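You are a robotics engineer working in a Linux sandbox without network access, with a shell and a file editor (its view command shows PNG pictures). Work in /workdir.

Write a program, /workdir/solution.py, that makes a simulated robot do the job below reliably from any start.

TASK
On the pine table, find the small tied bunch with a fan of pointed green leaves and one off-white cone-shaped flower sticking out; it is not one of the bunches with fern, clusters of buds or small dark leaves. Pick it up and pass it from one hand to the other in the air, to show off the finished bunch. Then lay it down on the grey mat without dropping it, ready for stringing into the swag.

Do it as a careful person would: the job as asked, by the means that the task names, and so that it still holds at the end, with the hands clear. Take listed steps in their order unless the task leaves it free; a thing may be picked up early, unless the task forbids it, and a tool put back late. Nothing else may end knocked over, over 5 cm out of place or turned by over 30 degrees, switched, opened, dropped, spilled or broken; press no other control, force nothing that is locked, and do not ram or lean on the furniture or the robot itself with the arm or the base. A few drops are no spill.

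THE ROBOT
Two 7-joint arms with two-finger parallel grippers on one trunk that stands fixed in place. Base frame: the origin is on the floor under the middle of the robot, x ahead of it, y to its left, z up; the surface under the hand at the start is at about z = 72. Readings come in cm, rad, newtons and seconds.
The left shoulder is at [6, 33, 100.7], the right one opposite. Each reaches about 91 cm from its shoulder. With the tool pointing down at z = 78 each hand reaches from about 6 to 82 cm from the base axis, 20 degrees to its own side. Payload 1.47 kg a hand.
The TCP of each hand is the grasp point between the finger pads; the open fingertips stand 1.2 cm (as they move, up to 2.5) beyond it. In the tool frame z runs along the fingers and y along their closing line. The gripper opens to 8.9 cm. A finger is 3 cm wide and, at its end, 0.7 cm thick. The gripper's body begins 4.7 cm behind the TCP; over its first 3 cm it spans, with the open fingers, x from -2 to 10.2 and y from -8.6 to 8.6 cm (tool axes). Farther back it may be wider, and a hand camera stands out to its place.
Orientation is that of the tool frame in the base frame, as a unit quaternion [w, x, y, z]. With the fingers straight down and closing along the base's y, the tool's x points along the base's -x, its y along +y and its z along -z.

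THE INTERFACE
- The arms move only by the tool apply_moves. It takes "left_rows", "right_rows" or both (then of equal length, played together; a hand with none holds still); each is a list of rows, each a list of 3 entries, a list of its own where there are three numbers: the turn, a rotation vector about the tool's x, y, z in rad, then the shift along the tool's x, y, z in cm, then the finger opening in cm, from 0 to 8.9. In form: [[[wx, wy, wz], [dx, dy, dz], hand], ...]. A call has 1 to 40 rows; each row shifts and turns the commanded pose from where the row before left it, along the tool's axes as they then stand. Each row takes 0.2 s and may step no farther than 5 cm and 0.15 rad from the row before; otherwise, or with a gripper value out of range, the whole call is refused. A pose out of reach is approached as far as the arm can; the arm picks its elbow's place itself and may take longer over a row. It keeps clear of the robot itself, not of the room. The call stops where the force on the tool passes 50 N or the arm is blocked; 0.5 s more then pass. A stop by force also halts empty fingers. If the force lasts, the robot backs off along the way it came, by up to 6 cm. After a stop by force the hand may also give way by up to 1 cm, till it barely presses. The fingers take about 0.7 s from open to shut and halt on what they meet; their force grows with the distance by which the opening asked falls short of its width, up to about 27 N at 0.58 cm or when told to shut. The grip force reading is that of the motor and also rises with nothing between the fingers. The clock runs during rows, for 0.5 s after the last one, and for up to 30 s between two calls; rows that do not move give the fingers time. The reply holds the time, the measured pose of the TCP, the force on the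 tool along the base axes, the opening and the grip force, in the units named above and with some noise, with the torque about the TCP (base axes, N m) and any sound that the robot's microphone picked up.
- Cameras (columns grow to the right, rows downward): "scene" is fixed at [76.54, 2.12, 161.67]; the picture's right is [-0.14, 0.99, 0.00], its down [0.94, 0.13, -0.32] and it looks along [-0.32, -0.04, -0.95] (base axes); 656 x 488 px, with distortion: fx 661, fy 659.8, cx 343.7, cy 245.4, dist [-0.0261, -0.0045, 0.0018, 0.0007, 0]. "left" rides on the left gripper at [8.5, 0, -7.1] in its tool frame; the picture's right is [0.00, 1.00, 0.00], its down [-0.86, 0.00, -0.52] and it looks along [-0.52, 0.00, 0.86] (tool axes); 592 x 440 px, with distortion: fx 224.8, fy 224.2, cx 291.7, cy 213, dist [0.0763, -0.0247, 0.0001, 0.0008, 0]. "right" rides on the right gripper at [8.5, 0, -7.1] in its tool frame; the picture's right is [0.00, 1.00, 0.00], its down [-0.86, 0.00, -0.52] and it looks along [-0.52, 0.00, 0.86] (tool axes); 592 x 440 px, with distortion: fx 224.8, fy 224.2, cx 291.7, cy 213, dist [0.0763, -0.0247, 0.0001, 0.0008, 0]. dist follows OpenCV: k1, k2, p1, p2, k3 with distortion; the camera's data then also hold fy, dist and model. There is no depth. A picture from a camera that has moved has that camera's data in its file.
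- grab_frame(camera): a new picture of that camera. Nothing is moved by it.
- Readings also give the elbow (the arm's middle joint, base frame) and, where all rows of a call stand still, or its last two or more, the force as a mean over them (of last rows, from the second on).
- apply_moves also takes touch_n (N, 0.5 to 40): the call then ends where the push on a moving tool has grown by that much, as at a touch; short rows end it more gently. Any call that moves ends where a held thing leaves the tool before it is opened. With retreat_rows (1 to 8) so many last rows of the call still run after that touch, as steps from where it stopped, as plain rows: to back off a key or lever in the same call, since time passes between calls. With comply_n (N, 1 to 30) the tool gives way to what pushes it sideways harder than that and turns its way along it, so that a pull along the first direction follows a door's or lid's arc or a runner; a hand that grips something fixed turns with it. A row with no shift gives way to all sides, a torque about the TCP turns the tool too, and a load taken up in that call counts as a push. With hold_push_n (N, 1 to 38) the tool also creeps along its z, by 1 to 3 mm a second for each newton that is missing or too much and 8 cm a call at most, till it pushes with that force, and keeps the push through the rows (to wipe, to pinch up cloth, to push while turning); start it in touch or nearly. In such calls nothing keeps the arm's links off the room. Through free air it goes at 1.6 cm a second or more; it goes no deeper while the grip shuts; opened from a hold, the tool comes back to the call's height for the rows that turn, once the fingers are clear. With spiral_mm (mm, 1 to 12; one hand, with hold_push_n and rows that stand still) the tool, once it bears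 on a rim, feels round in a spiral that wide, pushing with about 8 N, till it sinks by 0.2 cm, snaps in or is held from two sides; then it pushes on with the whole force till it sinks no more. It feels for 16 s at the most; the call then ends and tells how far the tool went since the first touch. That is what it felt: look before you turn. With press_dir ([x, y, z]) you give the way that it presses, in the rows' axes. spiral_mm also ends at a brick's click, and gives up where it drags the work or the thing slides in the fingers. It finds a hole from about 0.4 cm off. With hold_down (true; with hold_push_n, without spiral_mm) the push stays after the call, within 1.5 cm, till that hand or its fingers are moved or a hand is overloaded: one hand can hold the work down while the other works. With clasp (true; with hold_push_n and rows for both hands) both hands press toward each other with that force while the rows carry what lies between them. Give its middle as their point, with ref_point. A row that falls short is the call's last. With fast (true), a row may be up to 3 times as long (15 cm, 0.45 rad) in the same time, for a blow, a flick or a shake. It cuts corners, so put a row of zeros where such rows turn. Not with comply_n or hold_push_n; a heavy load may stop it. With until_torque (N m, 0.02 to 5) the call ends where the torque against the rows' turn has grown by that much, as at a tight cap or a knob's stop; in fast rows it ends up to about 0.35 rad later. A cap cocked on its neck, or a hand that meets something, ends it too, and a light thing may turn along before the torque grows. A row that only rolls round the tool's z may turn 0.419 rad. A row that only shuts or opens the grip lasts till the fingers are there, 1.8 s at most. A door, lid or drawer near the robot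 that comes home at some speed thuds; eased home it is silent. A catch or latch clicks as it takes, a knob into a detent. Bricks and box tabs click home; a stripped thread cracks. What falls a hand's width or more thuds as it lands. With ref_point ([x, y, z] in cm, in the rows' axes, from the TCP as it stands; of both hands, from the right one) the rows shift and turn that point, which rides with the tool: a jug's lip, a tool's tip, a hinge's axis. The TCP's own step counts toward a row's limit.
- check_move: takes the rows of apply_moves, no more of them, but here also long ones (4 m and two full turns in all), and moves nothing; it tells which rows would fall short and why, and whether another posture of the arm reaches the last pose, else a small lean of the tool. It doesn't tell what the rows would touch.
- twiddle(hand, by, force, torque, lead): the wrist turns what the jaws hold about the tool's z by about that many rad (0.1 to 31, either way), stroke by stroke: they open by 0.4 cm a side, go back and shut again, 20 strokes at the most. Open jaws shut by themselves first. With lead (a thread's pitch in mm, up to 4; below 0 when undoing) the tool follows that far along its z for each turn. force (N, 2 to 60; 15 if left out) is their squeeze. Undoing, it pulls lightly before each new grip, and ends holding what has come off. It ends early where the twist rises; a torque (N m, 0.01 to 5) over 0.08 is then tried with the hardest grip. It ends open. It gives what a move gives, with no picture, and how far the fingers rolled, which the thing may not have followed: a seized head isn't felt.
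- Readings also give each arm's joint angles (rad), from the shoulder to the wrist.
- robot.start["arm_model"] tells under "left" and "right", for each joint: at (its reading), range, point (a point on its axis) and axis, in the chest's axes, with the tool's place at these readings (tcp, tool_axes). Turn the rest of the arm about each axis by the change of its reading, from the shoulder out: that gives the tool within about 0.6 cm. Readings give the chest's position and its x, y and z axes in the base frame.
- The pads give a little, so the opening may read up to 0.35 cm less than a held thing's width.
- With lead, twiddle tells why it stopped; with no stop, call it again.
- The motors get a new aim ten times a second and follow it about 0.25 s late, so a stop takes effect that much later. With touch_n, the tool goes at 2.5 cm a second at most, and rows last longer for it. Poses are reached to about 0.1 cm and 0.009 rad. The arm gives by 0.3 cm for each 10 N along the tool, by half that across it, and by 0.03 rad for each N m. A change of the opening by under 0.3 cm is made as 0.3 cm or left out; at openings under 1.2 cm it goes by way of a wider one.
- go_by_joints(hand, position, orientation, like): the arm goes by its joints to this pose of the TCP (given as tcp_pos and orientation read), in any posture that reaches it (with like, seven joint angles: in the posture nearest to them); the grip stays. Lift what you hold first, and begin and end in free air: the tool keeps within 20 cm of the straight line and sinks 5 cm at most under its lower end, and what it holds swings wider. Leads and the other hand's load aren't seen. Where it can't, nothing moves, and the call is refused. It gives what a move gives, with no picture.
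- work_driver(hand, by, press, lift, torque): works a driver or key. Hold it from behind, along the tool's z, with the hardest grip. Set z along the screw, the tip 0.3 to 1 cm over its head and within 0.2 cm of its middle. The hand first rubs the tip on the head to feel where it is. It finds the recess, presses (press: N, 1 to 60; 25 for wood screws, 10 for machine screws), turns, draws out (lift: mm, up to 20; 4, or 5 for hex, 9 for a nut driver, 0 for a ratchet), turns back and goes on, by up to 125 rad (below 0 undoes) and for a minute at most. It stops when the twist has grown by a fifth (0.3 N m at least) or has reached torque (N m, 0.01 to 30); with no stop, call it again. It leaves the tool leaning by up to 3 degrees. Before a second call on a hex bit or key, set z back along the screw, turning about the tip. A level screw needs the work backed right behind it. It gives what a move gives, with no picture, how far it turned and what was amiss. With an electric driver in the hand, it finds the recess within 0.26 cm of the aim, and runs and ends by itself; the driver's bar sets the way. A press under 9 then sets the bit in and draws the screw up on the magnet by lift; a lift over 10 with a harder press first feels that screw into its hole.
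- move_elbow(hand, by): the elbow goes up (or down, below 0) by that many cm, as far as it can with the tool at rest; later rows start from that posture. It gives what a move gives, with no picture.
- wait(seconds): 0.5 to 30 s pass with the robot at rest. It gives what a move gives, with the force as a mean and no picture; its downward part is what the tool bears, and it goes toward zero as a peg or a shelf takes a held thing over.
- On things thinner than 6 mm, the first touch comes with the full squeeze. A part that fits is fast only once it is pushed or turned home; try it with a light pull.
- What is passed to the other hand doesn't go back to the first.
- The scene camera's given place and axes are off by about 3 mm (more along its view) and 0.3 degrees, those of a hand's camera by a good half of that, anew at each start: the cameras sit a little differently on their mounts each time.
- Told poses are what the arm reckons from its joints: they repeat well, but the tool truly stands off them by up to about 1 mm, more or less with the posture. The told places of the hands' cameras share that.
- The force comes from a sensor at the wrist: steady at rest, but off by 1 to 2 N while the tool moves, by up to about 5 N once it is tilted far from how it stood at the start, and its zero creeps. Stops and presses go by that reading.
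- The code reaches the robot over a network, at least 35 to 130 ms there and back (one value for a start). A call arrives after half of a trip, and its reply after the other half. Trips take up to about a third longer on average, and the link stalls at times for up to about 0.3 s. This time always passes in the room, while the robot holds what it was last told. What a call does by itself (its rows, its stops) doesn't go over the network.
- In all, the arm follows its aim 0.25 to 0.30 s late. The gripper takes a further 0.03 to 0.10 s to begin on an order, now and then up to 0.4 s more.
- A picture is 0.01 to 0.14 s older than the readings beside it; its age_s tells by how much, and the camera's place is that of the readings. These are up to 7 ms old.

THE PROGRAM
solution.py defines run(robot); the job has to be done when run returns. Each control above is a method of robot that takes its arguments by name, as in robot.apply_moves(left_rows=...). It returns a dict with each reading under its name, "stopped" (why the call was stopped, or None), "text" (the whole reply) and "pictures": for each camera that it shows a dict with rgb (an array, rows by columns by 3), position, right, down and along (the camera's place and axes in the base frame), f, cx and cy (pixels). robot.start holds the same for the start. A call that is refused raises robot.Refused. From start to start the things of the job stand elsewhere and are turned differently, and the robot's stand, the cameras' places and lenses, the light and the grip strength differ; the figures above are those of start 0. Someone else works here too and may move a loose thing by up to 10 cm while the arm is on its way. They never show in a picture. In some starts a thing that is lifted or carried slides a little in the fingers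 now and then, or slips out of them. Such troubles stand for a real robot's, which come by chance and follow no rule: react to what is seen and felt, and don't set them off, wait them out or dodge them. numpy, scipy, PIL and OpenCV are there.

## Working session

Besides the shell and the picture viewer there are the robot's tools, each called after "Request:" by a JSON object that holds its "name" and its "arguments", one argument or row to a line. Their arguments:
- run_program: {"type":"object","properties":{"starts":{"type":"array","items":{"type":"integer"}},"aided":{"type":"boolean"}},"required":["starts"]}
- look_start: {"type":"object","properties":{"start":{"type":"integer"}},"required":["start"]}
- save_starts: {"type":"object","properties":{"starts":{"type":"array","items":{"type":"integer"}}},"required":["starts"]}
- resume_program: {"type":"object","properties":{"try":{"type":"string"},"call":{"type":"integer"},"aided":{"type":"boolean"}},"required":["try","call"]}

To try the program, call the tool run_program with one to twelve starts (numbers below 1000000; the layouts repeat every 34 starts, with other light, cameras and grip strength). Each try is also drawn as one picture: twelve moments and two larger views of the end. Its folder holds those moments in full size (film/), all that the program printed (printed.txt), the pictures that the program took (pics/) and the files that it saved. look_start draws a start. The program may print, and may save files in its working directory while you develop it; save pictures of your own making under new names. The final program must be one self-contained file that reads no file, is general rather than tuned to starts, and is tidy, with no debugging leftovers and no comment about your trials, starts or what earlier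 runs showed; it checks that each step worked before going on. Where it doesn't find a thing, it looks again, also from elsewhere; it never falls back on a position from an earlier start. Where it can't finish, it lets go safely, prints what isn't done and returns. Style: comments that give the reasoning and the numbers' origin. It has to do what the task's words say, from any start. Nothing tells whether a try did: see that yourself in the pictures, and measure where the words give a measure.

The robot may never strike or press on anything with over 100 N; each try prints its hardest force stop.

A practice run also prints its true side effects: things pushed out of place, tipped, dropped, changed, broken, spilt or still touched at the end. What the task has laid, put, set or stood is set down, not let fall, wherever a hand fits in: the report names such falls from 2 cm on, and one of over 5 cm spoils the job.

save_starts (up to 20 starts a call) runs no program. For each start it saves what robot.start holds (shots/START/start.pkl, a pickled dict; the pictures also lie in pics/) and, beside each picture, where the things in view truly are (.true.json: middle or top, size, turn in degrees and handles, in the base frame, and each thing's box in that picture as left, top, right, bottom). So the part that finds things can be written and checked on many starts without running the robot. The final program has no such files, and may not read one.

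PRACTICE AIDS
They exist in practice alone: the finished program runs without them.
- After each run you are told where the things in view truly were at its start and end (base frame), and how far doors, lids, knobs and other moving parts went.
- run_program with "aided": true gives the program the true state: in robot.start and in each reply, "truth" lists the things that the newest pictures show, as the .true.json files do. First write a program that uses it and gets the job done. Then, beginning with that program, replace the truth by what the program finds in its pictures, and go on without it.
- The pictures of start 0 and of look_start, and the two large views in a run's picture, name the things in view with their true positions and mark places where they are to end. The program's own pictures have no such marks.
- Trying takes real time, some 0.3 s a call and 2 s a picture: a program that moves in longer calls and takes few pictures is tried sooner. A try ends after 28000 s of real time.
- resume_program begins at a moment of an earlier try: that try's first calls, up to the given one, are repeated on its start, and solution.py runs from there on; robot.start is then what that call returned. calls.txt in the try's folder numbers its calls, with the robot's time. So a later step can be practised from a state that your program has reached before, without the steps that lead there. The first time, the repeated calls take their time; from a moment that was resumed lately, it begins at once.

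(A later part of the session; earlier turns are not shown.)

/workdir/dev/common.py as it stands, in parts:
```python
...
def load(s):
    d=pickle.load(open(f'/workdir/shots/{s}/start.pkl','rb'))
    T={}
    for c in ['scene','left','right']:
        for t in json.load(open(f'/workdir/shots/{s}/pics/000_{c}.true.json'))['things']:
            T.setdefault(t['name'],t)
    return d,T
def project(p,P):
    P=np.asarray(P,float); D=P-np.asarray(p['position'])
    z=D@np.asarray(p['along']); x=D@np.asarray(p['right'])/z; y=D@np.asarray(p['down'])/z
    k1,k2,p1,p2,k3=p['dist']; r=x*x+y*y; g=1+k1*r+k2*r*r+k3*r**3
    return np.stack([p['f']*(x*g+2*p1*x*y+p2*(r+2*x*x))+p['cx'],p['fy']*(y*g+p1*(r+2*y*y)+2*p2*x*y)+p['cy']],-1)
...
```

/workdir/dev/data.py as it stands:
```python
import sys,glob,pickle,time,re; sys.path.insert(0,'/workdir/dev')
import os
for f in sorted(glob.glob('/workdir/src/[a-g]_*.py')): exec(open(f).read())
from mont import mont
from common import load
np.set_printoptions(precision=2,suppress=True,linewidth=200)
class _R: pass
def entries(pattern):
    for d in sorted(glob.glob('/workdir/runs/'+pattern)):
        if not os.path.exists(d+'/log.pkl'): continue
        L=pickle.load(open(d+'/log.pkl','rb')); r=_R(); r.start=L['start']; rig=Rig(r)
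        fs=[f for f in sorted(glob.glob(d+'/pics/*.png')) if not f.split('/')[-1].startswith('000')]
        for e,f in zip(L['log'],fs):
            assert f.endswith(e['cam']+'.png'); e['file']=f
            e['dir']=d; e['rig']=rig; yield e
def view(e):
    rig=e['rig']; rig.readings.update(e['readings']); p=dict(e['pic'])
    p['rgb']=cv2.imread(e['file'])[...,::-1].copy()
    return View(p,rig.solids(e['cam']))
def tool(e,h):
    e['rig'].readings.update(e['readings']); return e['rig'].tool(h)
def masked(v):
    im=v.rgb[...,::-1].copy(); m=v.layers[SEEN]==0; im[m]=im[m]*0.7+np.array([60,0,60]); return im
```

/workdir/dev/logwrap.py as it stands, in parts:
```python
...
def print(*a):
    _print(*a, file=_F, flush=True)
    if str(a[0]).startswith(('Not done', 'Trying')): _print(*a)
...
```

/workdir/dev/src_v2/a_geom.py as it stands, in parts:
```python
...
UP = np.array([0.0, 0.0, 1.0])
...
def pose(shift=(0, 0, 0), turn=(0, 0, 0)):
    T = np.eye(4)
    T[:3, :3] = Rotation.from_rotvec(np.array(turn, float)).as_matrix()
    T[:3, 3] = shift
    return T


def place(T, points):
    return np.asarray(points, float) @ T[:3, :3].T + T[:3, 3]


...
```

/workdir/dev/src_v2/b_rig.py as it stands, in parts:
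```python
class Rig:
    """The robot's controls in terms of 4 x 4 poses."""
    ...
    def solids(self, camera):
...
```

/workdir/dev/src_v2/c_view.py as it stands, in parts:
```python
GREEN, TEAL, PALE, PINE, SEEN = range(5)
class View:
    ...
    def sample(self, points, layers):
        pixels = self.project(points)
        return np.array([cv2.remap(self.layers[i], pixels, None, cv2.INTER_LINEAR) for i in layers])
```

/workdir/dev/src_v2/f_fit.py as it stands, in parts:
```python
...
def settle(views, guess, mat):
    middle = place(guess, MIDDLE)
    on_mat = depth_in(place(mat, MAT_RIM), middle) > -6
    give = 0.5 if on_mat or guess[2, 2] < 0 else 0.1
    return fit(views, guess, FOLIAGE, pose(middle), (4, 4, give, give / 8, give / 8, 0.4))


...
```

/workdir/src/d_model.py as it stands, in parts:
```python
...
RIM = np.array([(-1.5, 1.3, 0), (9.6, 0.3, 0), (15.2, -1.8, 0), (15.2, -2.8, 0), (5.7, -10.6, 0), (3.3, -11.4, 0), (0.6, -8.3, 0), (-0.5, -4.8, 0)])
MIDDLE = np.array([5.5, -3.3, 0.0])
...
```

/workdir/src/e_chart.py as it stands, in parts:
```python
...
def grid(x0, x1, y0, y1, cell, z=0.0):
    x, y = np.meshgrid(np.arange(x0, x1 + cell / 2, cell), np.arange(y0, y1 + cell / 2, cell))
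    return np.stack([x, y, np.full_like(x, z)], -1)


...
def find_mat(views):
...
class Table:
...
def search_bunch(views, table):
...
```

```bash
cd /workdir && ls shots | sort -n | tr '\n' ' '; echo; cat dev/t4.py; echo ------; cat dev/t7.py; echo -----; cat dev/common.py
```

```text
0 1 2 3 4 5 6 7 8 9 10 11 12 13 14 15 16 17 18 19 
exec(open('/workdir/dev/data.py').read())
rng=np.random.default_rng(1); mode=sys.argv[1]
def err(B,T,P): return (place(B,P)-place(T,P))@T[:3,:3]
def rot(B,T): return np.degrees(turn_of(inverse(T)@B))
E=[e for pat in sys.argv[2:] for e in entries(pat) if e['true'] is not None and not e.get('stale')]; out=[]; cnt={}
for i,e in enumerate(E):
    T=e['true']; t0=time.time()
    if mode=='pick' and e['who'].startswith('pick_up/look'):
        cnt[e['dir']]=cnt.get(e['dir'],0)+1
        if cnt[e['dir']]>4: continue
        g=pose(place(T,MIDDLE)+[*rng.normal(0,1.2,2),0],(0,0,yaw_of(T)+rng.normal(0,0.1)))@pose(-MIDDLE); g[2,3]=LYING_Z
        B,q=settle([view(e)],g,pose((0,200,0))); r=np.r_[q,err(B,T,CONE),rot(B,T)]
    elif mode in('recv','near') and 'receive' in e['who'] and 'receive' not in E[i-1]['who'] and 'receive' in E[i+2]['who']:
        G=tool(e,e['holder']); g=G@e['held']; fr=G@pose((0,0,1.5)); g=fr@pose(rng.normal(0,1,3)*(0.5,0.1,0.3),rng.normal(0,1,3)*(0.04,0.12,0.04))@inverse(fr)@g
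        vs=[view(x) for x in (E[i:i+3] if mode=='recv' else E[i+2:i+3])]
        B,q=fit(vs,g,foliage(3.1,-2.2),fr,(1,0.3,1,0.12,0.3,0.12)); r=np.r_[q,err(B,T,BY_TIE.site),rot(B,T)]
    elif mode=='held' and 'lay_down' in e['who'] and e['cam']=='scene':
        G=tool(e,e['holder']); g=G@e['held']; fr=G@pose((0,0,1.2)); g=fr@pose(rng.normal(0,1,3)*(0.3,0.1,0.3),rng.normal(0,1,3)*(0.1,0.15,0.1))@inverse(fr)@g
        B,q=fit([view(x) for x in E[i:i+3]],g,foliage(-1.3,-2.2),fr,(0.5,0.5,0.5,0.2,0.3,0.2)); r=np.r_[q,err(B,T,MIDDLE),rot(B,T)]
    else: continue
    out.append(r)
print(mode,len(out),'mean',np.mean(out,0),'std',np.std(out,0),'minq %.2f'%np.min(out,0)[0],'max',np.abs(out).max(0)[1:])
------
exec(open('/workdir/dev/data.py').read())
E=[e for e in entries(sys.argv[1])]
ims=[]
for e in E:
    if e['n'] in map(int,sys.argv[3:]):
        v=view(e); im=masked(v); g=(v.layers[GREEN]>0.5).astype(np.uint8)
        cv2.drawContours(im,cv2.findContours(g,cv2.RETR_LIST,cv2.CHAIN_APPROX_NONE)[0],-1,(0,0,255),1); cv2.putText(im,'%d %s'%(e['n'],e['cam']),(5,20),0,0.7,(0,255,255),2); ims.append(im)
cv2.imwrite(sys.argv[2],mont(ims,3))
-----
import json,pickle,numpy as np,cv2
def load(s):
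    d=pickle.load(open(f'/workdir/shots/{s}/start.pkl','rb'))
    T={}
    for c in ['scene','left','right']:
        for t in json.load(open(f'/workdir/shots/{s}/pics/000_{c}.true.json'))['things']:
            T.setdefault(t['name'],t)
    return d,T
def project(p,P):
    P=np.asarray(P,float); D=P-np.asarray(p['position'])
    z=D@np.asarray(p['along']); x=D@np.asarray(p['right'])/z; y=D@np.asarray(p['down'])/z
    k1,k2,p1,p2,k3=p['dist']; r=x*x+y*y; g=1+k1*r+k2*r*r+k3*r**3
    return np.stack([p['f']*(x*g+2*p1*x*y+p2*(r+2*x*x))+p['cx'],p['fy']*(y*g+p1*(r+2*y*y)+2*p2*x*y)+p['cy']],-1)
def ortho(p,c,yaw,xr,yr,z,ppc):
    u=np.arange(xr[0],xr[1],1/ppc); v=np.arange(yr[1],yr[0],-1/ppc)
    U,V=np.meshgrid(u,v); ca,sa=np.cos(yaw),np.sin(yaw)
    P=np.stack([c[0]+ca*U-sa*V,c[1]+sa*U+ca*V,np.full_like(U,z)],-1)
    m=project(p,P).astype(np.float32)
    return cv2.remap(p['rgb'],m[...,0],m[...,1],cv2.INTER_CUBIC)
def loadpic(path):
    p=json.load(open(path.replace('.png','.json'))); p['rgb']=cv2.imread(path)[...,::-1].copy()
    for k in ['position','right','down','along','dist']: p[k]=np.array(p[k],float)
    return p
```

Request:
{"name": "save_starts", "arguments": {
  "starts": [340,341,342,343,344,345,346,347,348,349,350,351,352,353,354,355,356,357,358,359]
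}}

```text
shots/340: start.pkl, pics/000_scene.true.json, pics/000_right.true.json, pics/000_left.true.json
shots/341: start.pkl, pics/000_scene.true.json, pics/000_right.true.json, pics/000_left.true.json
shots/342: start.pkl, pics/000_scene.true.json, pics/000_right.true.json, pics/000_left.true.json
shots/343: start.pkl, pics/000_scene.true.json, pics/000_right.true.json, pics/000_left.true.json
shots/344: start.pkl, pics/000_scene.true.json, pics/000_right.true.json, pics/000_left.true.json
shots/345: start.pkl, pics/000_scene.true.json, pics/000_right.true.json, pics/000_left.true.json
shots/346: start.pkl, pics/000_scene.true.json, pics/000_right.true.json, pics/000_left.true.json
shots/347: start.pkl, pics/000_scene.true.json, pics/000_right.true.json, pics/000_left.true.json
shots/348: start.pkl, pics/000_scene.true.json, pics/000_right.true.json, pics/000_left.true.json
shots/349: start.pkl, pics/000_scene.true.json, pics/000_right.true.json, pics/000_left.true.json
shots/350: start.pkl, pics/000_scene.true.json, pics/000_right.true.json, pics/000_left.true.json
shots/351: start.pkl, pics/000_scene.true.json, pics/000_right.true.json, pics/000_left.true.json
shots/352: start.pkl, pics/000_scene.true.json, pics/000_right.true.json, pics/000_left.true.json
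shots/353: start.pkl, pics/000_scene.true.json, pics/000_right.true.json, pics/000_left.true.json
shots/354: start.pkl, pics/000_scene.true.json, pics/000_right.true.json, pics/000_left.true.json
shots/355: start.pkl, pics/000_scene.true.json, pics/000_right.true.json, pics/000_left.true.json
shots/356: start.pkl, pics/000_scene.true.json, pics/000_right.true.json, pics/000_left.true.json
shots/357: start.pkl, pics/000_scene.true.json, pics/000_right.true.json, pics/000_left.true.json
shots/358: start.pkl, pics/000_scene.true.json, pics/000_right.true.json, pics/000_left.true.json
shots/359: start.pkl, pics/000_scene.true.json, pics/000_right.true.json, pics/000_left.true.json
```

Request:
{"name": "save_starts", "arguments": {
  "starts": [680,681,682,683,684,685,686,687,688,689,690,691,692,693,694,695,696,697,698,699]
}}

```text
shots/680: start.pkl, pics/000_scene.true.json, pics/000_right.true.json, pics/000_left.true.json
shots/681: start.pkl, pics/000_scene.true.json, pics/000_right.true.json, pics/000_left.true.json
shots/682: start.pkl, pics/000_scene.true.json, pics/000_right.true.json, pics/000_left.true.json
shots/683: start.pkl, pics/000_scene.true.json, pics/000_right.true.json, pics/000_left.true.json
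shots/684: start.pkl, pics/000_scene.true.json, pics/000_right.true.json, pics/000_left.true.json
shots/685: start.pkl, pics/000_scene.true.json, pics/000_right.true.json, pics/000_left.true.json
shots/686: start.pkl, pics/000_scene.true.json, pics/000_right.true.json, pics/000_left.true.json
shots/687: start.pkl, pics/000_scene.true.json, pics/000_right.true.json, pics/000_left.true.json
shots/688: start.pkl, pics/000_scene.true.json, pics/000_right.true.json, pics/000_left.true.json
shots/689: start.pkl, pics/000_scene.true.json, pics/000_right.true.json, pics/000_left.true.json
shots/690: start.pkl, pics/000_scene.true.json, pics/000_right.true.json, pics/000_left.true.json
shots/691: start.pkl, pics/000_scene.true.json, pics/000_right.true.json, pics/000_left.true.json
shots/692: start.pkl, pics/000_scene.true.json, pics/000_right.true.json, pics/000_left.true.json
shots/693: start.pkl, pics/000_scene.true.json, pics/000_right.true.json, pics/000_left.true.json
shots/694: start.pkl, pics/000_scene.true.json, pics/000_right.true.json, pics/000_left.true.json
shots/695: start.pkl, pics/000_scene.true.json, pics/000_right.true.json, pics/000_left.true.json
shots/696: start.pkl, pics/000_scene.true.json, pics/000_right.true.json, pics/000_left.true.json
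shots/697: start.pkl, pics/000_scene.true.json, pics/000_right.true.json, pics/000_left.true.json
shots/698: start.pkl, pics/000_scene.true.json, pics/000_right.true.json, pics/000_left.true.json
shots/699: start.pkl, pics/000_scene.true.json, pics/000_right.true.json, pics/000_left.true.json
```

Request:
{"name": "save_starts", "arguments": {
  "starts": [3400,3401,3402,3403,3404,3405,3406,3407,3408,3409,3410,3411,3412,3413,3414,3415,3416,3417,3418,3419]
}}

```text
shots/3400: start.pkl, pics/000_scene.true.json, pics/000_right.true.json, pics/000_left.true.json
shots/3401: start.pkl, pics/000_scene.true.json, pics/000_right.true.json, pics/000_left.true.json
shots/3402: start.pkl, pics/000_scene.true.json, pics/000_right.true.json, pics/000_left.true.json
shots/3403: start.pkl, pics/000_scene.true.json, pics/000_right.true.json, pics/000_left.true.json
shots/3404: start.pkl, pics/000_scene.true.json, pics/000_right.true.json, pics/000_left.true.json
shots/3405: start.pkl, pics/000_scene.true.json, pics/000_right.true.json, pics/000_left.true.json
shots/3406: start.pkl, pics/000_scene.true.json, pics/000_right.true.json, pics/000_left.true.json
shots/3407: start.pkl, pics/000_scene.true.json, pics/000_right.true.json, pics/000_left.true.json
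shots/3408: start.pkl, pics/000_scene.true.json, pics/000_right.true.json, pics/000_left.true.json
shots/3409: start.pkl, pics/000_scene.true.json, pics/000_right.true.json, pics/000_left.true.json
shots/3410: start.pkl, pics/000_scene.true.json, pics/000_right.true.json, pics/000_left.true.json
shots/3411: start.pkl, pics/000_scene.true.json, pics/000_right.true.json, pics/000_left.true.json
shots/3412: start.pkl, pics/000_scene.true.json, pics/000_right.true.json, pics/000_left.true.json
shots/3413: start.pkl, pics/000_scene.true.json, pics/000_right.true.json, pics/000_left.true.json
shots/3414: start.pkl, pics/000_scene.true.json, pics/000_right.true.json, pics/000_left.true.json
shots/3415: start.pkl, pics/000_scene.true.json, pics/000_right.true.json, pics/000_left.true.json
shots/3416: start.pkl, pics/000_scene.true.json, pics/000_right.true.json, pics/000_left.true.json
shots/3417: start.pkl, pics/000_scene.true.json, pics/000_right.true.json, pics/000_left.true.json
shots/3418: start.pkl, pics/000_scene.true.json, pics/000_right.true.json, pics/000_left.true.json
shots/3419: start.pkl, pics/000_scene.true.json, pics/000_right.true.json, pics/000_left.true.json
```

```bash
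cd /workdir && nproc && cat > dev/t9.py <<'E'
import sys,time,os,glob; sys.path.insert(0,'dev')
os.environ['OMP_NUM_THREADS']='1'
for f in sorted(glob.glob('src/[a-g]_*.py')): exec(open(f).read())
from common import load
np.set_printoptions(precision=1,suppress=True,linewidth=200)
class R: pass
def one(s):
    d,T=load(s); r=R(); r.start=d; rig=Rig(r); vs=[View(d['pictures'][c],rig.solids(c)) for c in ['scene','left','right']]
    m=T.get('silicone glue mat'); b=T.get('white hop bunch')
    M,sc=find_mat(vs); line='%4d L%2d mat %.2f err %s'%(s,s%34,sc,M[:2,3]-m['centre'][:2] if m else None)
    if sc<0.6: return line+' NOMAT'
    tb=Table(vs,M); fits=[]
    for score,guess in search_bunch(vs,tb):
        B,ov=settle(vs,guess,M); fits.append((score+ov+0.03*np.sign(guess[2,2]),score,ov,B))
    me,score,ov,B=max(fits,key=lambda p:p[0]); line+=' merit %.2f (%.2f+%.2f) other %.2f area %d'%(me,score,ov,min(f[0] for f in fits),(tb.inside>0).sum()/4)
    if b:
        Bt=pose(b['centre'],np.radians(b['yaw'])*UP); line+=' moved %.1f true %s %d'%(np.linalg.norm(place(B,RIM)-place(Bt,RIM),axis=1).max(),np.array(b['centre'][:2]),b['yaw'])
    return line+(' LOW' if me<1.45 else '')
if __name__=='__main__':
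    from multiprocessing import Pool
    cv2.setNumThreads(1)
    S=[int(a) for a in sys.argv[1:]] or sorted(int(x) for x in os.listdir('shots') if int(x)>33)
    for l in Pool(4).imap(one,S): print(l)
E
python dev/t9.py
```

```text
2
 340 L 0 mat 0.93 err [ 0.  -0.1] merit 1.72 (0.86+0.84) other 1.29 area 6673 moved 0.5 true [ 69.  -19.9] 157
 341 L 1 mat 0.90 err [-0.1 -0.1] merit 1.77 (0.88+0.86) other 1.46 area 5755 moved 0.2 true [46.9 -3.3] 123
 342 L 2 mat 0.92 err [ 0.  -0.1] merit 1.78 (0.89+0.87) other 1.32 area 6547 moved 0.2 true [ 63.3 -22.3] -174
 343 L 3 mat 0.90 err [ 0.  -0.2] merit 1.42 (0.68+0.71) other 1.18 area 6241 moved 5.4 true [40.   6.8] -128 LOW
 344 L 4 mat 0.85 err [-0.5 -0.1] merit 1.64 (0.84+0.77) other 1.36 area 6008 moved 0.8 true [ 70.6 -24.6] -93
 345 L 5 mat 0.90 err [0.5 0. ] merit 1.64 (0.82+0.79) other 1.30 area 6098 moved 0.6 true [ 71.3 -22.8] -23
 346 L 6 mat 0.87 err [0.4 0. ] merit 1.72 (0.84+0.85) other 1.43 area 5687 moved 0.6 true [50.5 -6.4] -83
 347 L 7 mat 0.87 err [ 0.  -0.5] merit 1.69 (0.85+0.81) other 1.42 area 6353 moved 0.7 true [ 24.5 -48.9] 115
 348 L 8 mat 0.84 err [ 0.5 -0.2] merit 1.70 (0.90+0.76) other 1.34 area 6306 moved 1.0 true [76.3 -9.4] 50
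 349 L 9 mat 0.90 err [-0.5 -0.1] merit 1.77 (0.89+0.85) other 1.32 area 6405 moved 0.3 true [ 61.  -14.9] 24
 350 L10 mat 0.85 err [-0.1  0.4] merit 1.72 (0.88+0.81) other 1.31 area 6153 moved 0.3 true [ 72.  -17.4] 42
 351 L11 mat 0.92 err [0.5 0. ] merit 1.80 (0.89+0.88) other 1.31 area 5898 moved 0.5 true [ 29.7 -47.1] -28
 352 L12 mat 0.87 err [ 0.  -0.2] merit 1.75 (0.88+0.84) other 1.32 area 6083 moved 0.1 true [40.4  6.1] 3
 353 L13 mat 0.89 err [-0.5 -0.2] merit 1.71 (0.86+0.82) other 1.25 area 6427 moved 0.3 true [ 71.2 -18.9] 160
 354 L14 mat 0.84 err [ 0.5 -0.1] merit 1.72 (0.86+0.83) other 1.27 area 6116 moved 0.3 true [ 69.2 -21. ] 126
 355 L15 mat 0.91 err [0.  0.4] merit 1.66 (0.83+0.80) other 1.27 area 6185 moved 0.4 true [ 66.8 -20.8] 66
 356 L16 mat 0.90 err [1. 0.] merit 1.79 (0.90+0.86) other 1.30 area 7236 moved 1.0 true [ 36.4 -17.8] -85
 357 L17 mat 0.91 err [-0.1 -0.5] merit 1.74 (0.86+0.86) other 1.40 area 5265 moved 0.3 true [57.3 -9.3] -119
 358 L18 mat 0.90 err [-0.1 -0.1] merit 1.71 (0.87+0.81) other 1.29 area 5892 moved 0.3 true [ 87.1 -24.7] 133
 359 L19 mat 0.93 err [-0.1  0.5] merit 1.68 (0.83+0.82) other 1.26 area 4943 moved 0.2 true [55.5 -7.4] -124
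 680 L 0 mat 0.92 err [ 0.  -0.1] merit 1.75 (0.87+0.85) other 1.29 area 6519 moved 0.2 true [ 69.  -19.9] 157
 681 L 1 mat 0.89 err [-0.1 -0.1] merit 1.70 (0.84+0.84) other 1.44 area 5443 moved 0.4 true [46.9 -3.3] 123
 682 L 2 mat 0.91 err [0.  0.4] merit 1.70 (0.84+0.82) other 1.28 area 5706 moved 0.5 true [ 63.3 -22.3] -174
 683 L 3 mat 0.91 err [0.  0.3] merit 1.77 (0.86+0.89) other 1.51 area 6488 moved 0.6 true [40.   6.8] -128
 684 L 4 mat 0.90 err [0.5 0.4] merit 1.68 (0.84+0.81) other 1.32 area 6478 moved 0.3 true [ 70.6 -24.6] -93
 685 L 5 mat 0.94 err [0. 0.] merit 1.72 (0.86+0.83) other 1.31 area 6119 moved 0.6 true [ 71.3 -22.8] -23
 686 L 6 mat 0.91 err [0.4 0.5] merit 1.72 (0.85+0.84) other 1.34 area 5445 moved 0.4 true [50.5 -6.4] -83
 687 L 7 mat 0.91 err [0. 0.] merit 1.71 (0.82+0.86) other 1.35 area 7531 moved 0.5 true [ 24.5 -48.9] 115
 688 L 8 mat 0.90 err [0.  0.3] merit 1.52 (0.72+0.78) other 1.24 area 6403 moved 0.5 true [76.3 -9.4] 50
 689 L 9 mat 0.91 err [0.5 0.4] merit 1.71 (0.83+0.86) other 1.31 area 6145 moved 0.2 true [ 61.  -14.9] 24
 690 L10 mat 0.91 err [-0.1  0.4] merit 1.78 (0.89+0.86) other 1.35 area 5565 moved 0.3 true [ 72.  -17.4] 42
 691 L11 mat 0.90 err [0. 0.] merit 1.84 (0.94+0.87) other 1.32 area 6362 moved 0.2 true [ 29.7 -47.1] -28
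 692 L12 mat 0.94 err [ 0.  -0.2] merit 1.75 (0.87+0.84) other 1.28 area 6322 moved 0.4 true [40.4  6.1] 3
 693 L13 mat 0.89 err [ 0.  -0.2] merit 1.74 (0.87+0.84) other 1.28 area 6511 moved 0.4 true [ 71.2 -18.9] 160
 694 L14 mat 0.91 err [ 0.  -0.1] merit 1.71 (0.86+0.82) other 1.27 area 6067 moved 0.3 true [ 69.2 -21. ] 126
 695 L15 mat 0.91 err [0.  0.4] merit 1.72 (0.87+0.82) other 1.30 area 6379 moved 0.4 true [ 66.8 -20.8] 66
 696 L16 mat 0.92 err [0. 0.] merit 1.81 (0.91+0.87) other 1.34 area 7282 moved 0.3 true [ 36.4 -17.8] -85
 697 L17 mat 0.91 err [-0.1  0. ] merit 1.74 (0.86+0.85) other 1.26 area 4925 moved 0.2 true [57.3 -9.3] -119
 698 L18 mat 0.90 err [-0.1 -0.1] merit 1.61 (0.87+0.71) other 1.29 area 6052 moved 0.6 true [ 87.1 -24.7] 133
 699 L19 mat 0.91 err [-0.6 -0.5] merit 1.70 (0.84+0.83) other 1.29 area 5232 moved 0.3 true [55.5 -7.4] -124
3400 L 0 mat 0.95 err [ 0.  -0.1] merit 1.77 (0.87+0.87) other 1.28 area 6316 moved 0.3 true [ 69.  -19.9] 157
3401 L 1 mat 0.89 err [ 0.4 -0.1] merit 1.68 (0.85+0.80) other 1.41 area 5853 moved 0.2 true [46.9 -3.3] 123
3402 L 2 mat 0.89 err [ 0.  -0.1] merit 1.73 (0.85+0.84) other 1.29 area 6409 moved 0.5 true [ 63.3 -22.3] -174
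3403 L 3 mat 0.91 err [ 0.5 -0.2] merit 1.73 (0.82+0.88) other 1.41 area 6052 moved 0.3 true [40.   6.8] -128
3404 L 4 mat 0.89 err [0.  0.4] merit 1.58 (0.80+0.75) other 1.20 area 5632 moved 0.9 true [ 70.6 -24.6] -93
3405 L 5 mat 0.94 err [0. 0.] merit 1.73 (0.88+0.83) other 1.30 area 6516 moved 0.4 true [ 71.3 -22.8] -23
3406 L 6 mat 0.92 err [-0.6  0. ] merit 1.76 (0.87+0.86) other 1.32 area 5512 moved 0.6 true [50.5 -6.4] -83
3407 L 7 mat 0.94 err [0. 0.] merit 1.72 (0.84+0.85) other 1.29 area 5877 moved 0.4 true [ 24.5 -48.9] 115
3408 L 8 mat 0.91 err [ 0.  -0.2] merit 1.82 (0.93+0.86) other 1.33 area 6563 moved 0.5 true [76.3 -9.4] 50
3409 L 9 mat 0.93 err [ 0.  -0.1] merit 1.79 (0.89+0.86) other 1.33 area 6759 moved 0.3 true [ 61.  -14.9] 24
3410 L10 mat 0.93 err [-0.1 -0.1] merit 1.66 (0.85+0.78) other 1.30 area 6067 moved 0.5 true [ 72.  -17.4] 42
3411 L11 mat 0.92 err [0.5 0. ] merit 1.80 (0.91+0.86) other 1.35 area 6351 moved 0.4 true [ 29.7 -47.1] -28
3412 L12 mat 0.91 err [0.  0.3] merit 1.81 (0.92+0.86) other 1.44 area 5840 moved 0.2 true [40.4  6.1] 3
3413 L13 mat 0.88 err [0.5 0.3] merit 1.60 (0.75+0.82) other 1.18 area 6311 moved 0.3 true [ 71.2 -18.9] 160
3414 L14 mat 0.92 err [0.  0.4] merit 1.65 (0.81+0.81) other 1.26 area 6463 moved 0.5 true [ 69.2 -21. ] 126
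3415 L15 mat 0.92 err [ 0.  -0.1] merit 1.78 (0.89+0.86) other 1.29 area 6424 moved 0.2 true [ 66.8 -20.8] 66
3416 L16 mat 0.94 err [0. 0.] merit 1.81 (0.91+0.87) other 1.33 area 6876 moved 0.2 true [ 36.4 -17.8] -85
3417 L17 mat 0.89 err [-0.1  0.5] merit 1.74 (0.85+0.86) other 1.43 area 5149 moved 0.2 true [57.3 -9.3] -119
3418 L18 mat 0.90 err [-0.1 -0.1] merit 1.72 (0.87+0.82) other 1.25 area 5245 moved 0.7 true [ 87.1 -24.7] 133
3419 L19 mat 0.92 err [-0.1 -0.5] merit 1.73 (0.84+0.86) other 1.47 area 4771 moved 0.2 true [55.5 -7.4] -124
```

```bash
cd /workdir && cat > dev/t10.py <<'E'
import sys,time,os,glob; sys.path.insert(0,'dev')
for f in sorted(glob.glob('src/[a-g]_*.py')): exec(open(f).read())
from common import load
class R: pass
rows=[]
for s in map(int,sys.argv[1:]):
    d,T=load(s); r=R(); r.start=d; rig=Rig(r); b=T['white hop bunch']; Bt=pose(b['centre'],np.radians(b['yaw'])*UP); row=[]
    for c in ['scene','left','right']:
        v=View(d['pictures'][c],rig.solids(c)); P=place(Bt,MIDDLE)+grid(-14,14,-14,14,0.14); px=v.project(P)
        im=cv2.remap(np.ascontiguousarray(d['pictures'][c]['rgb'][...,::-1]),px,None,cv2.INTER_LINEAR); L=v.sample(P,range(5))
        row+=[im,(np.dstack([L[PALE],L[GREEN],L[PINE]*0.6])*200+55*(1-L[SEEN])[...,None]).clip(0,255).astype(np.uint8)]
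    row=np.hstack(row); cv2.putText(row,str(s),(3,15),0,0.5,(255,255,255),1); rows.append(row)
cv2.imwrite('view/t10.png',np.vstack(rows))
E
python dev/t10.py 343 698 3404 688 348
```

```text
(no output)
```

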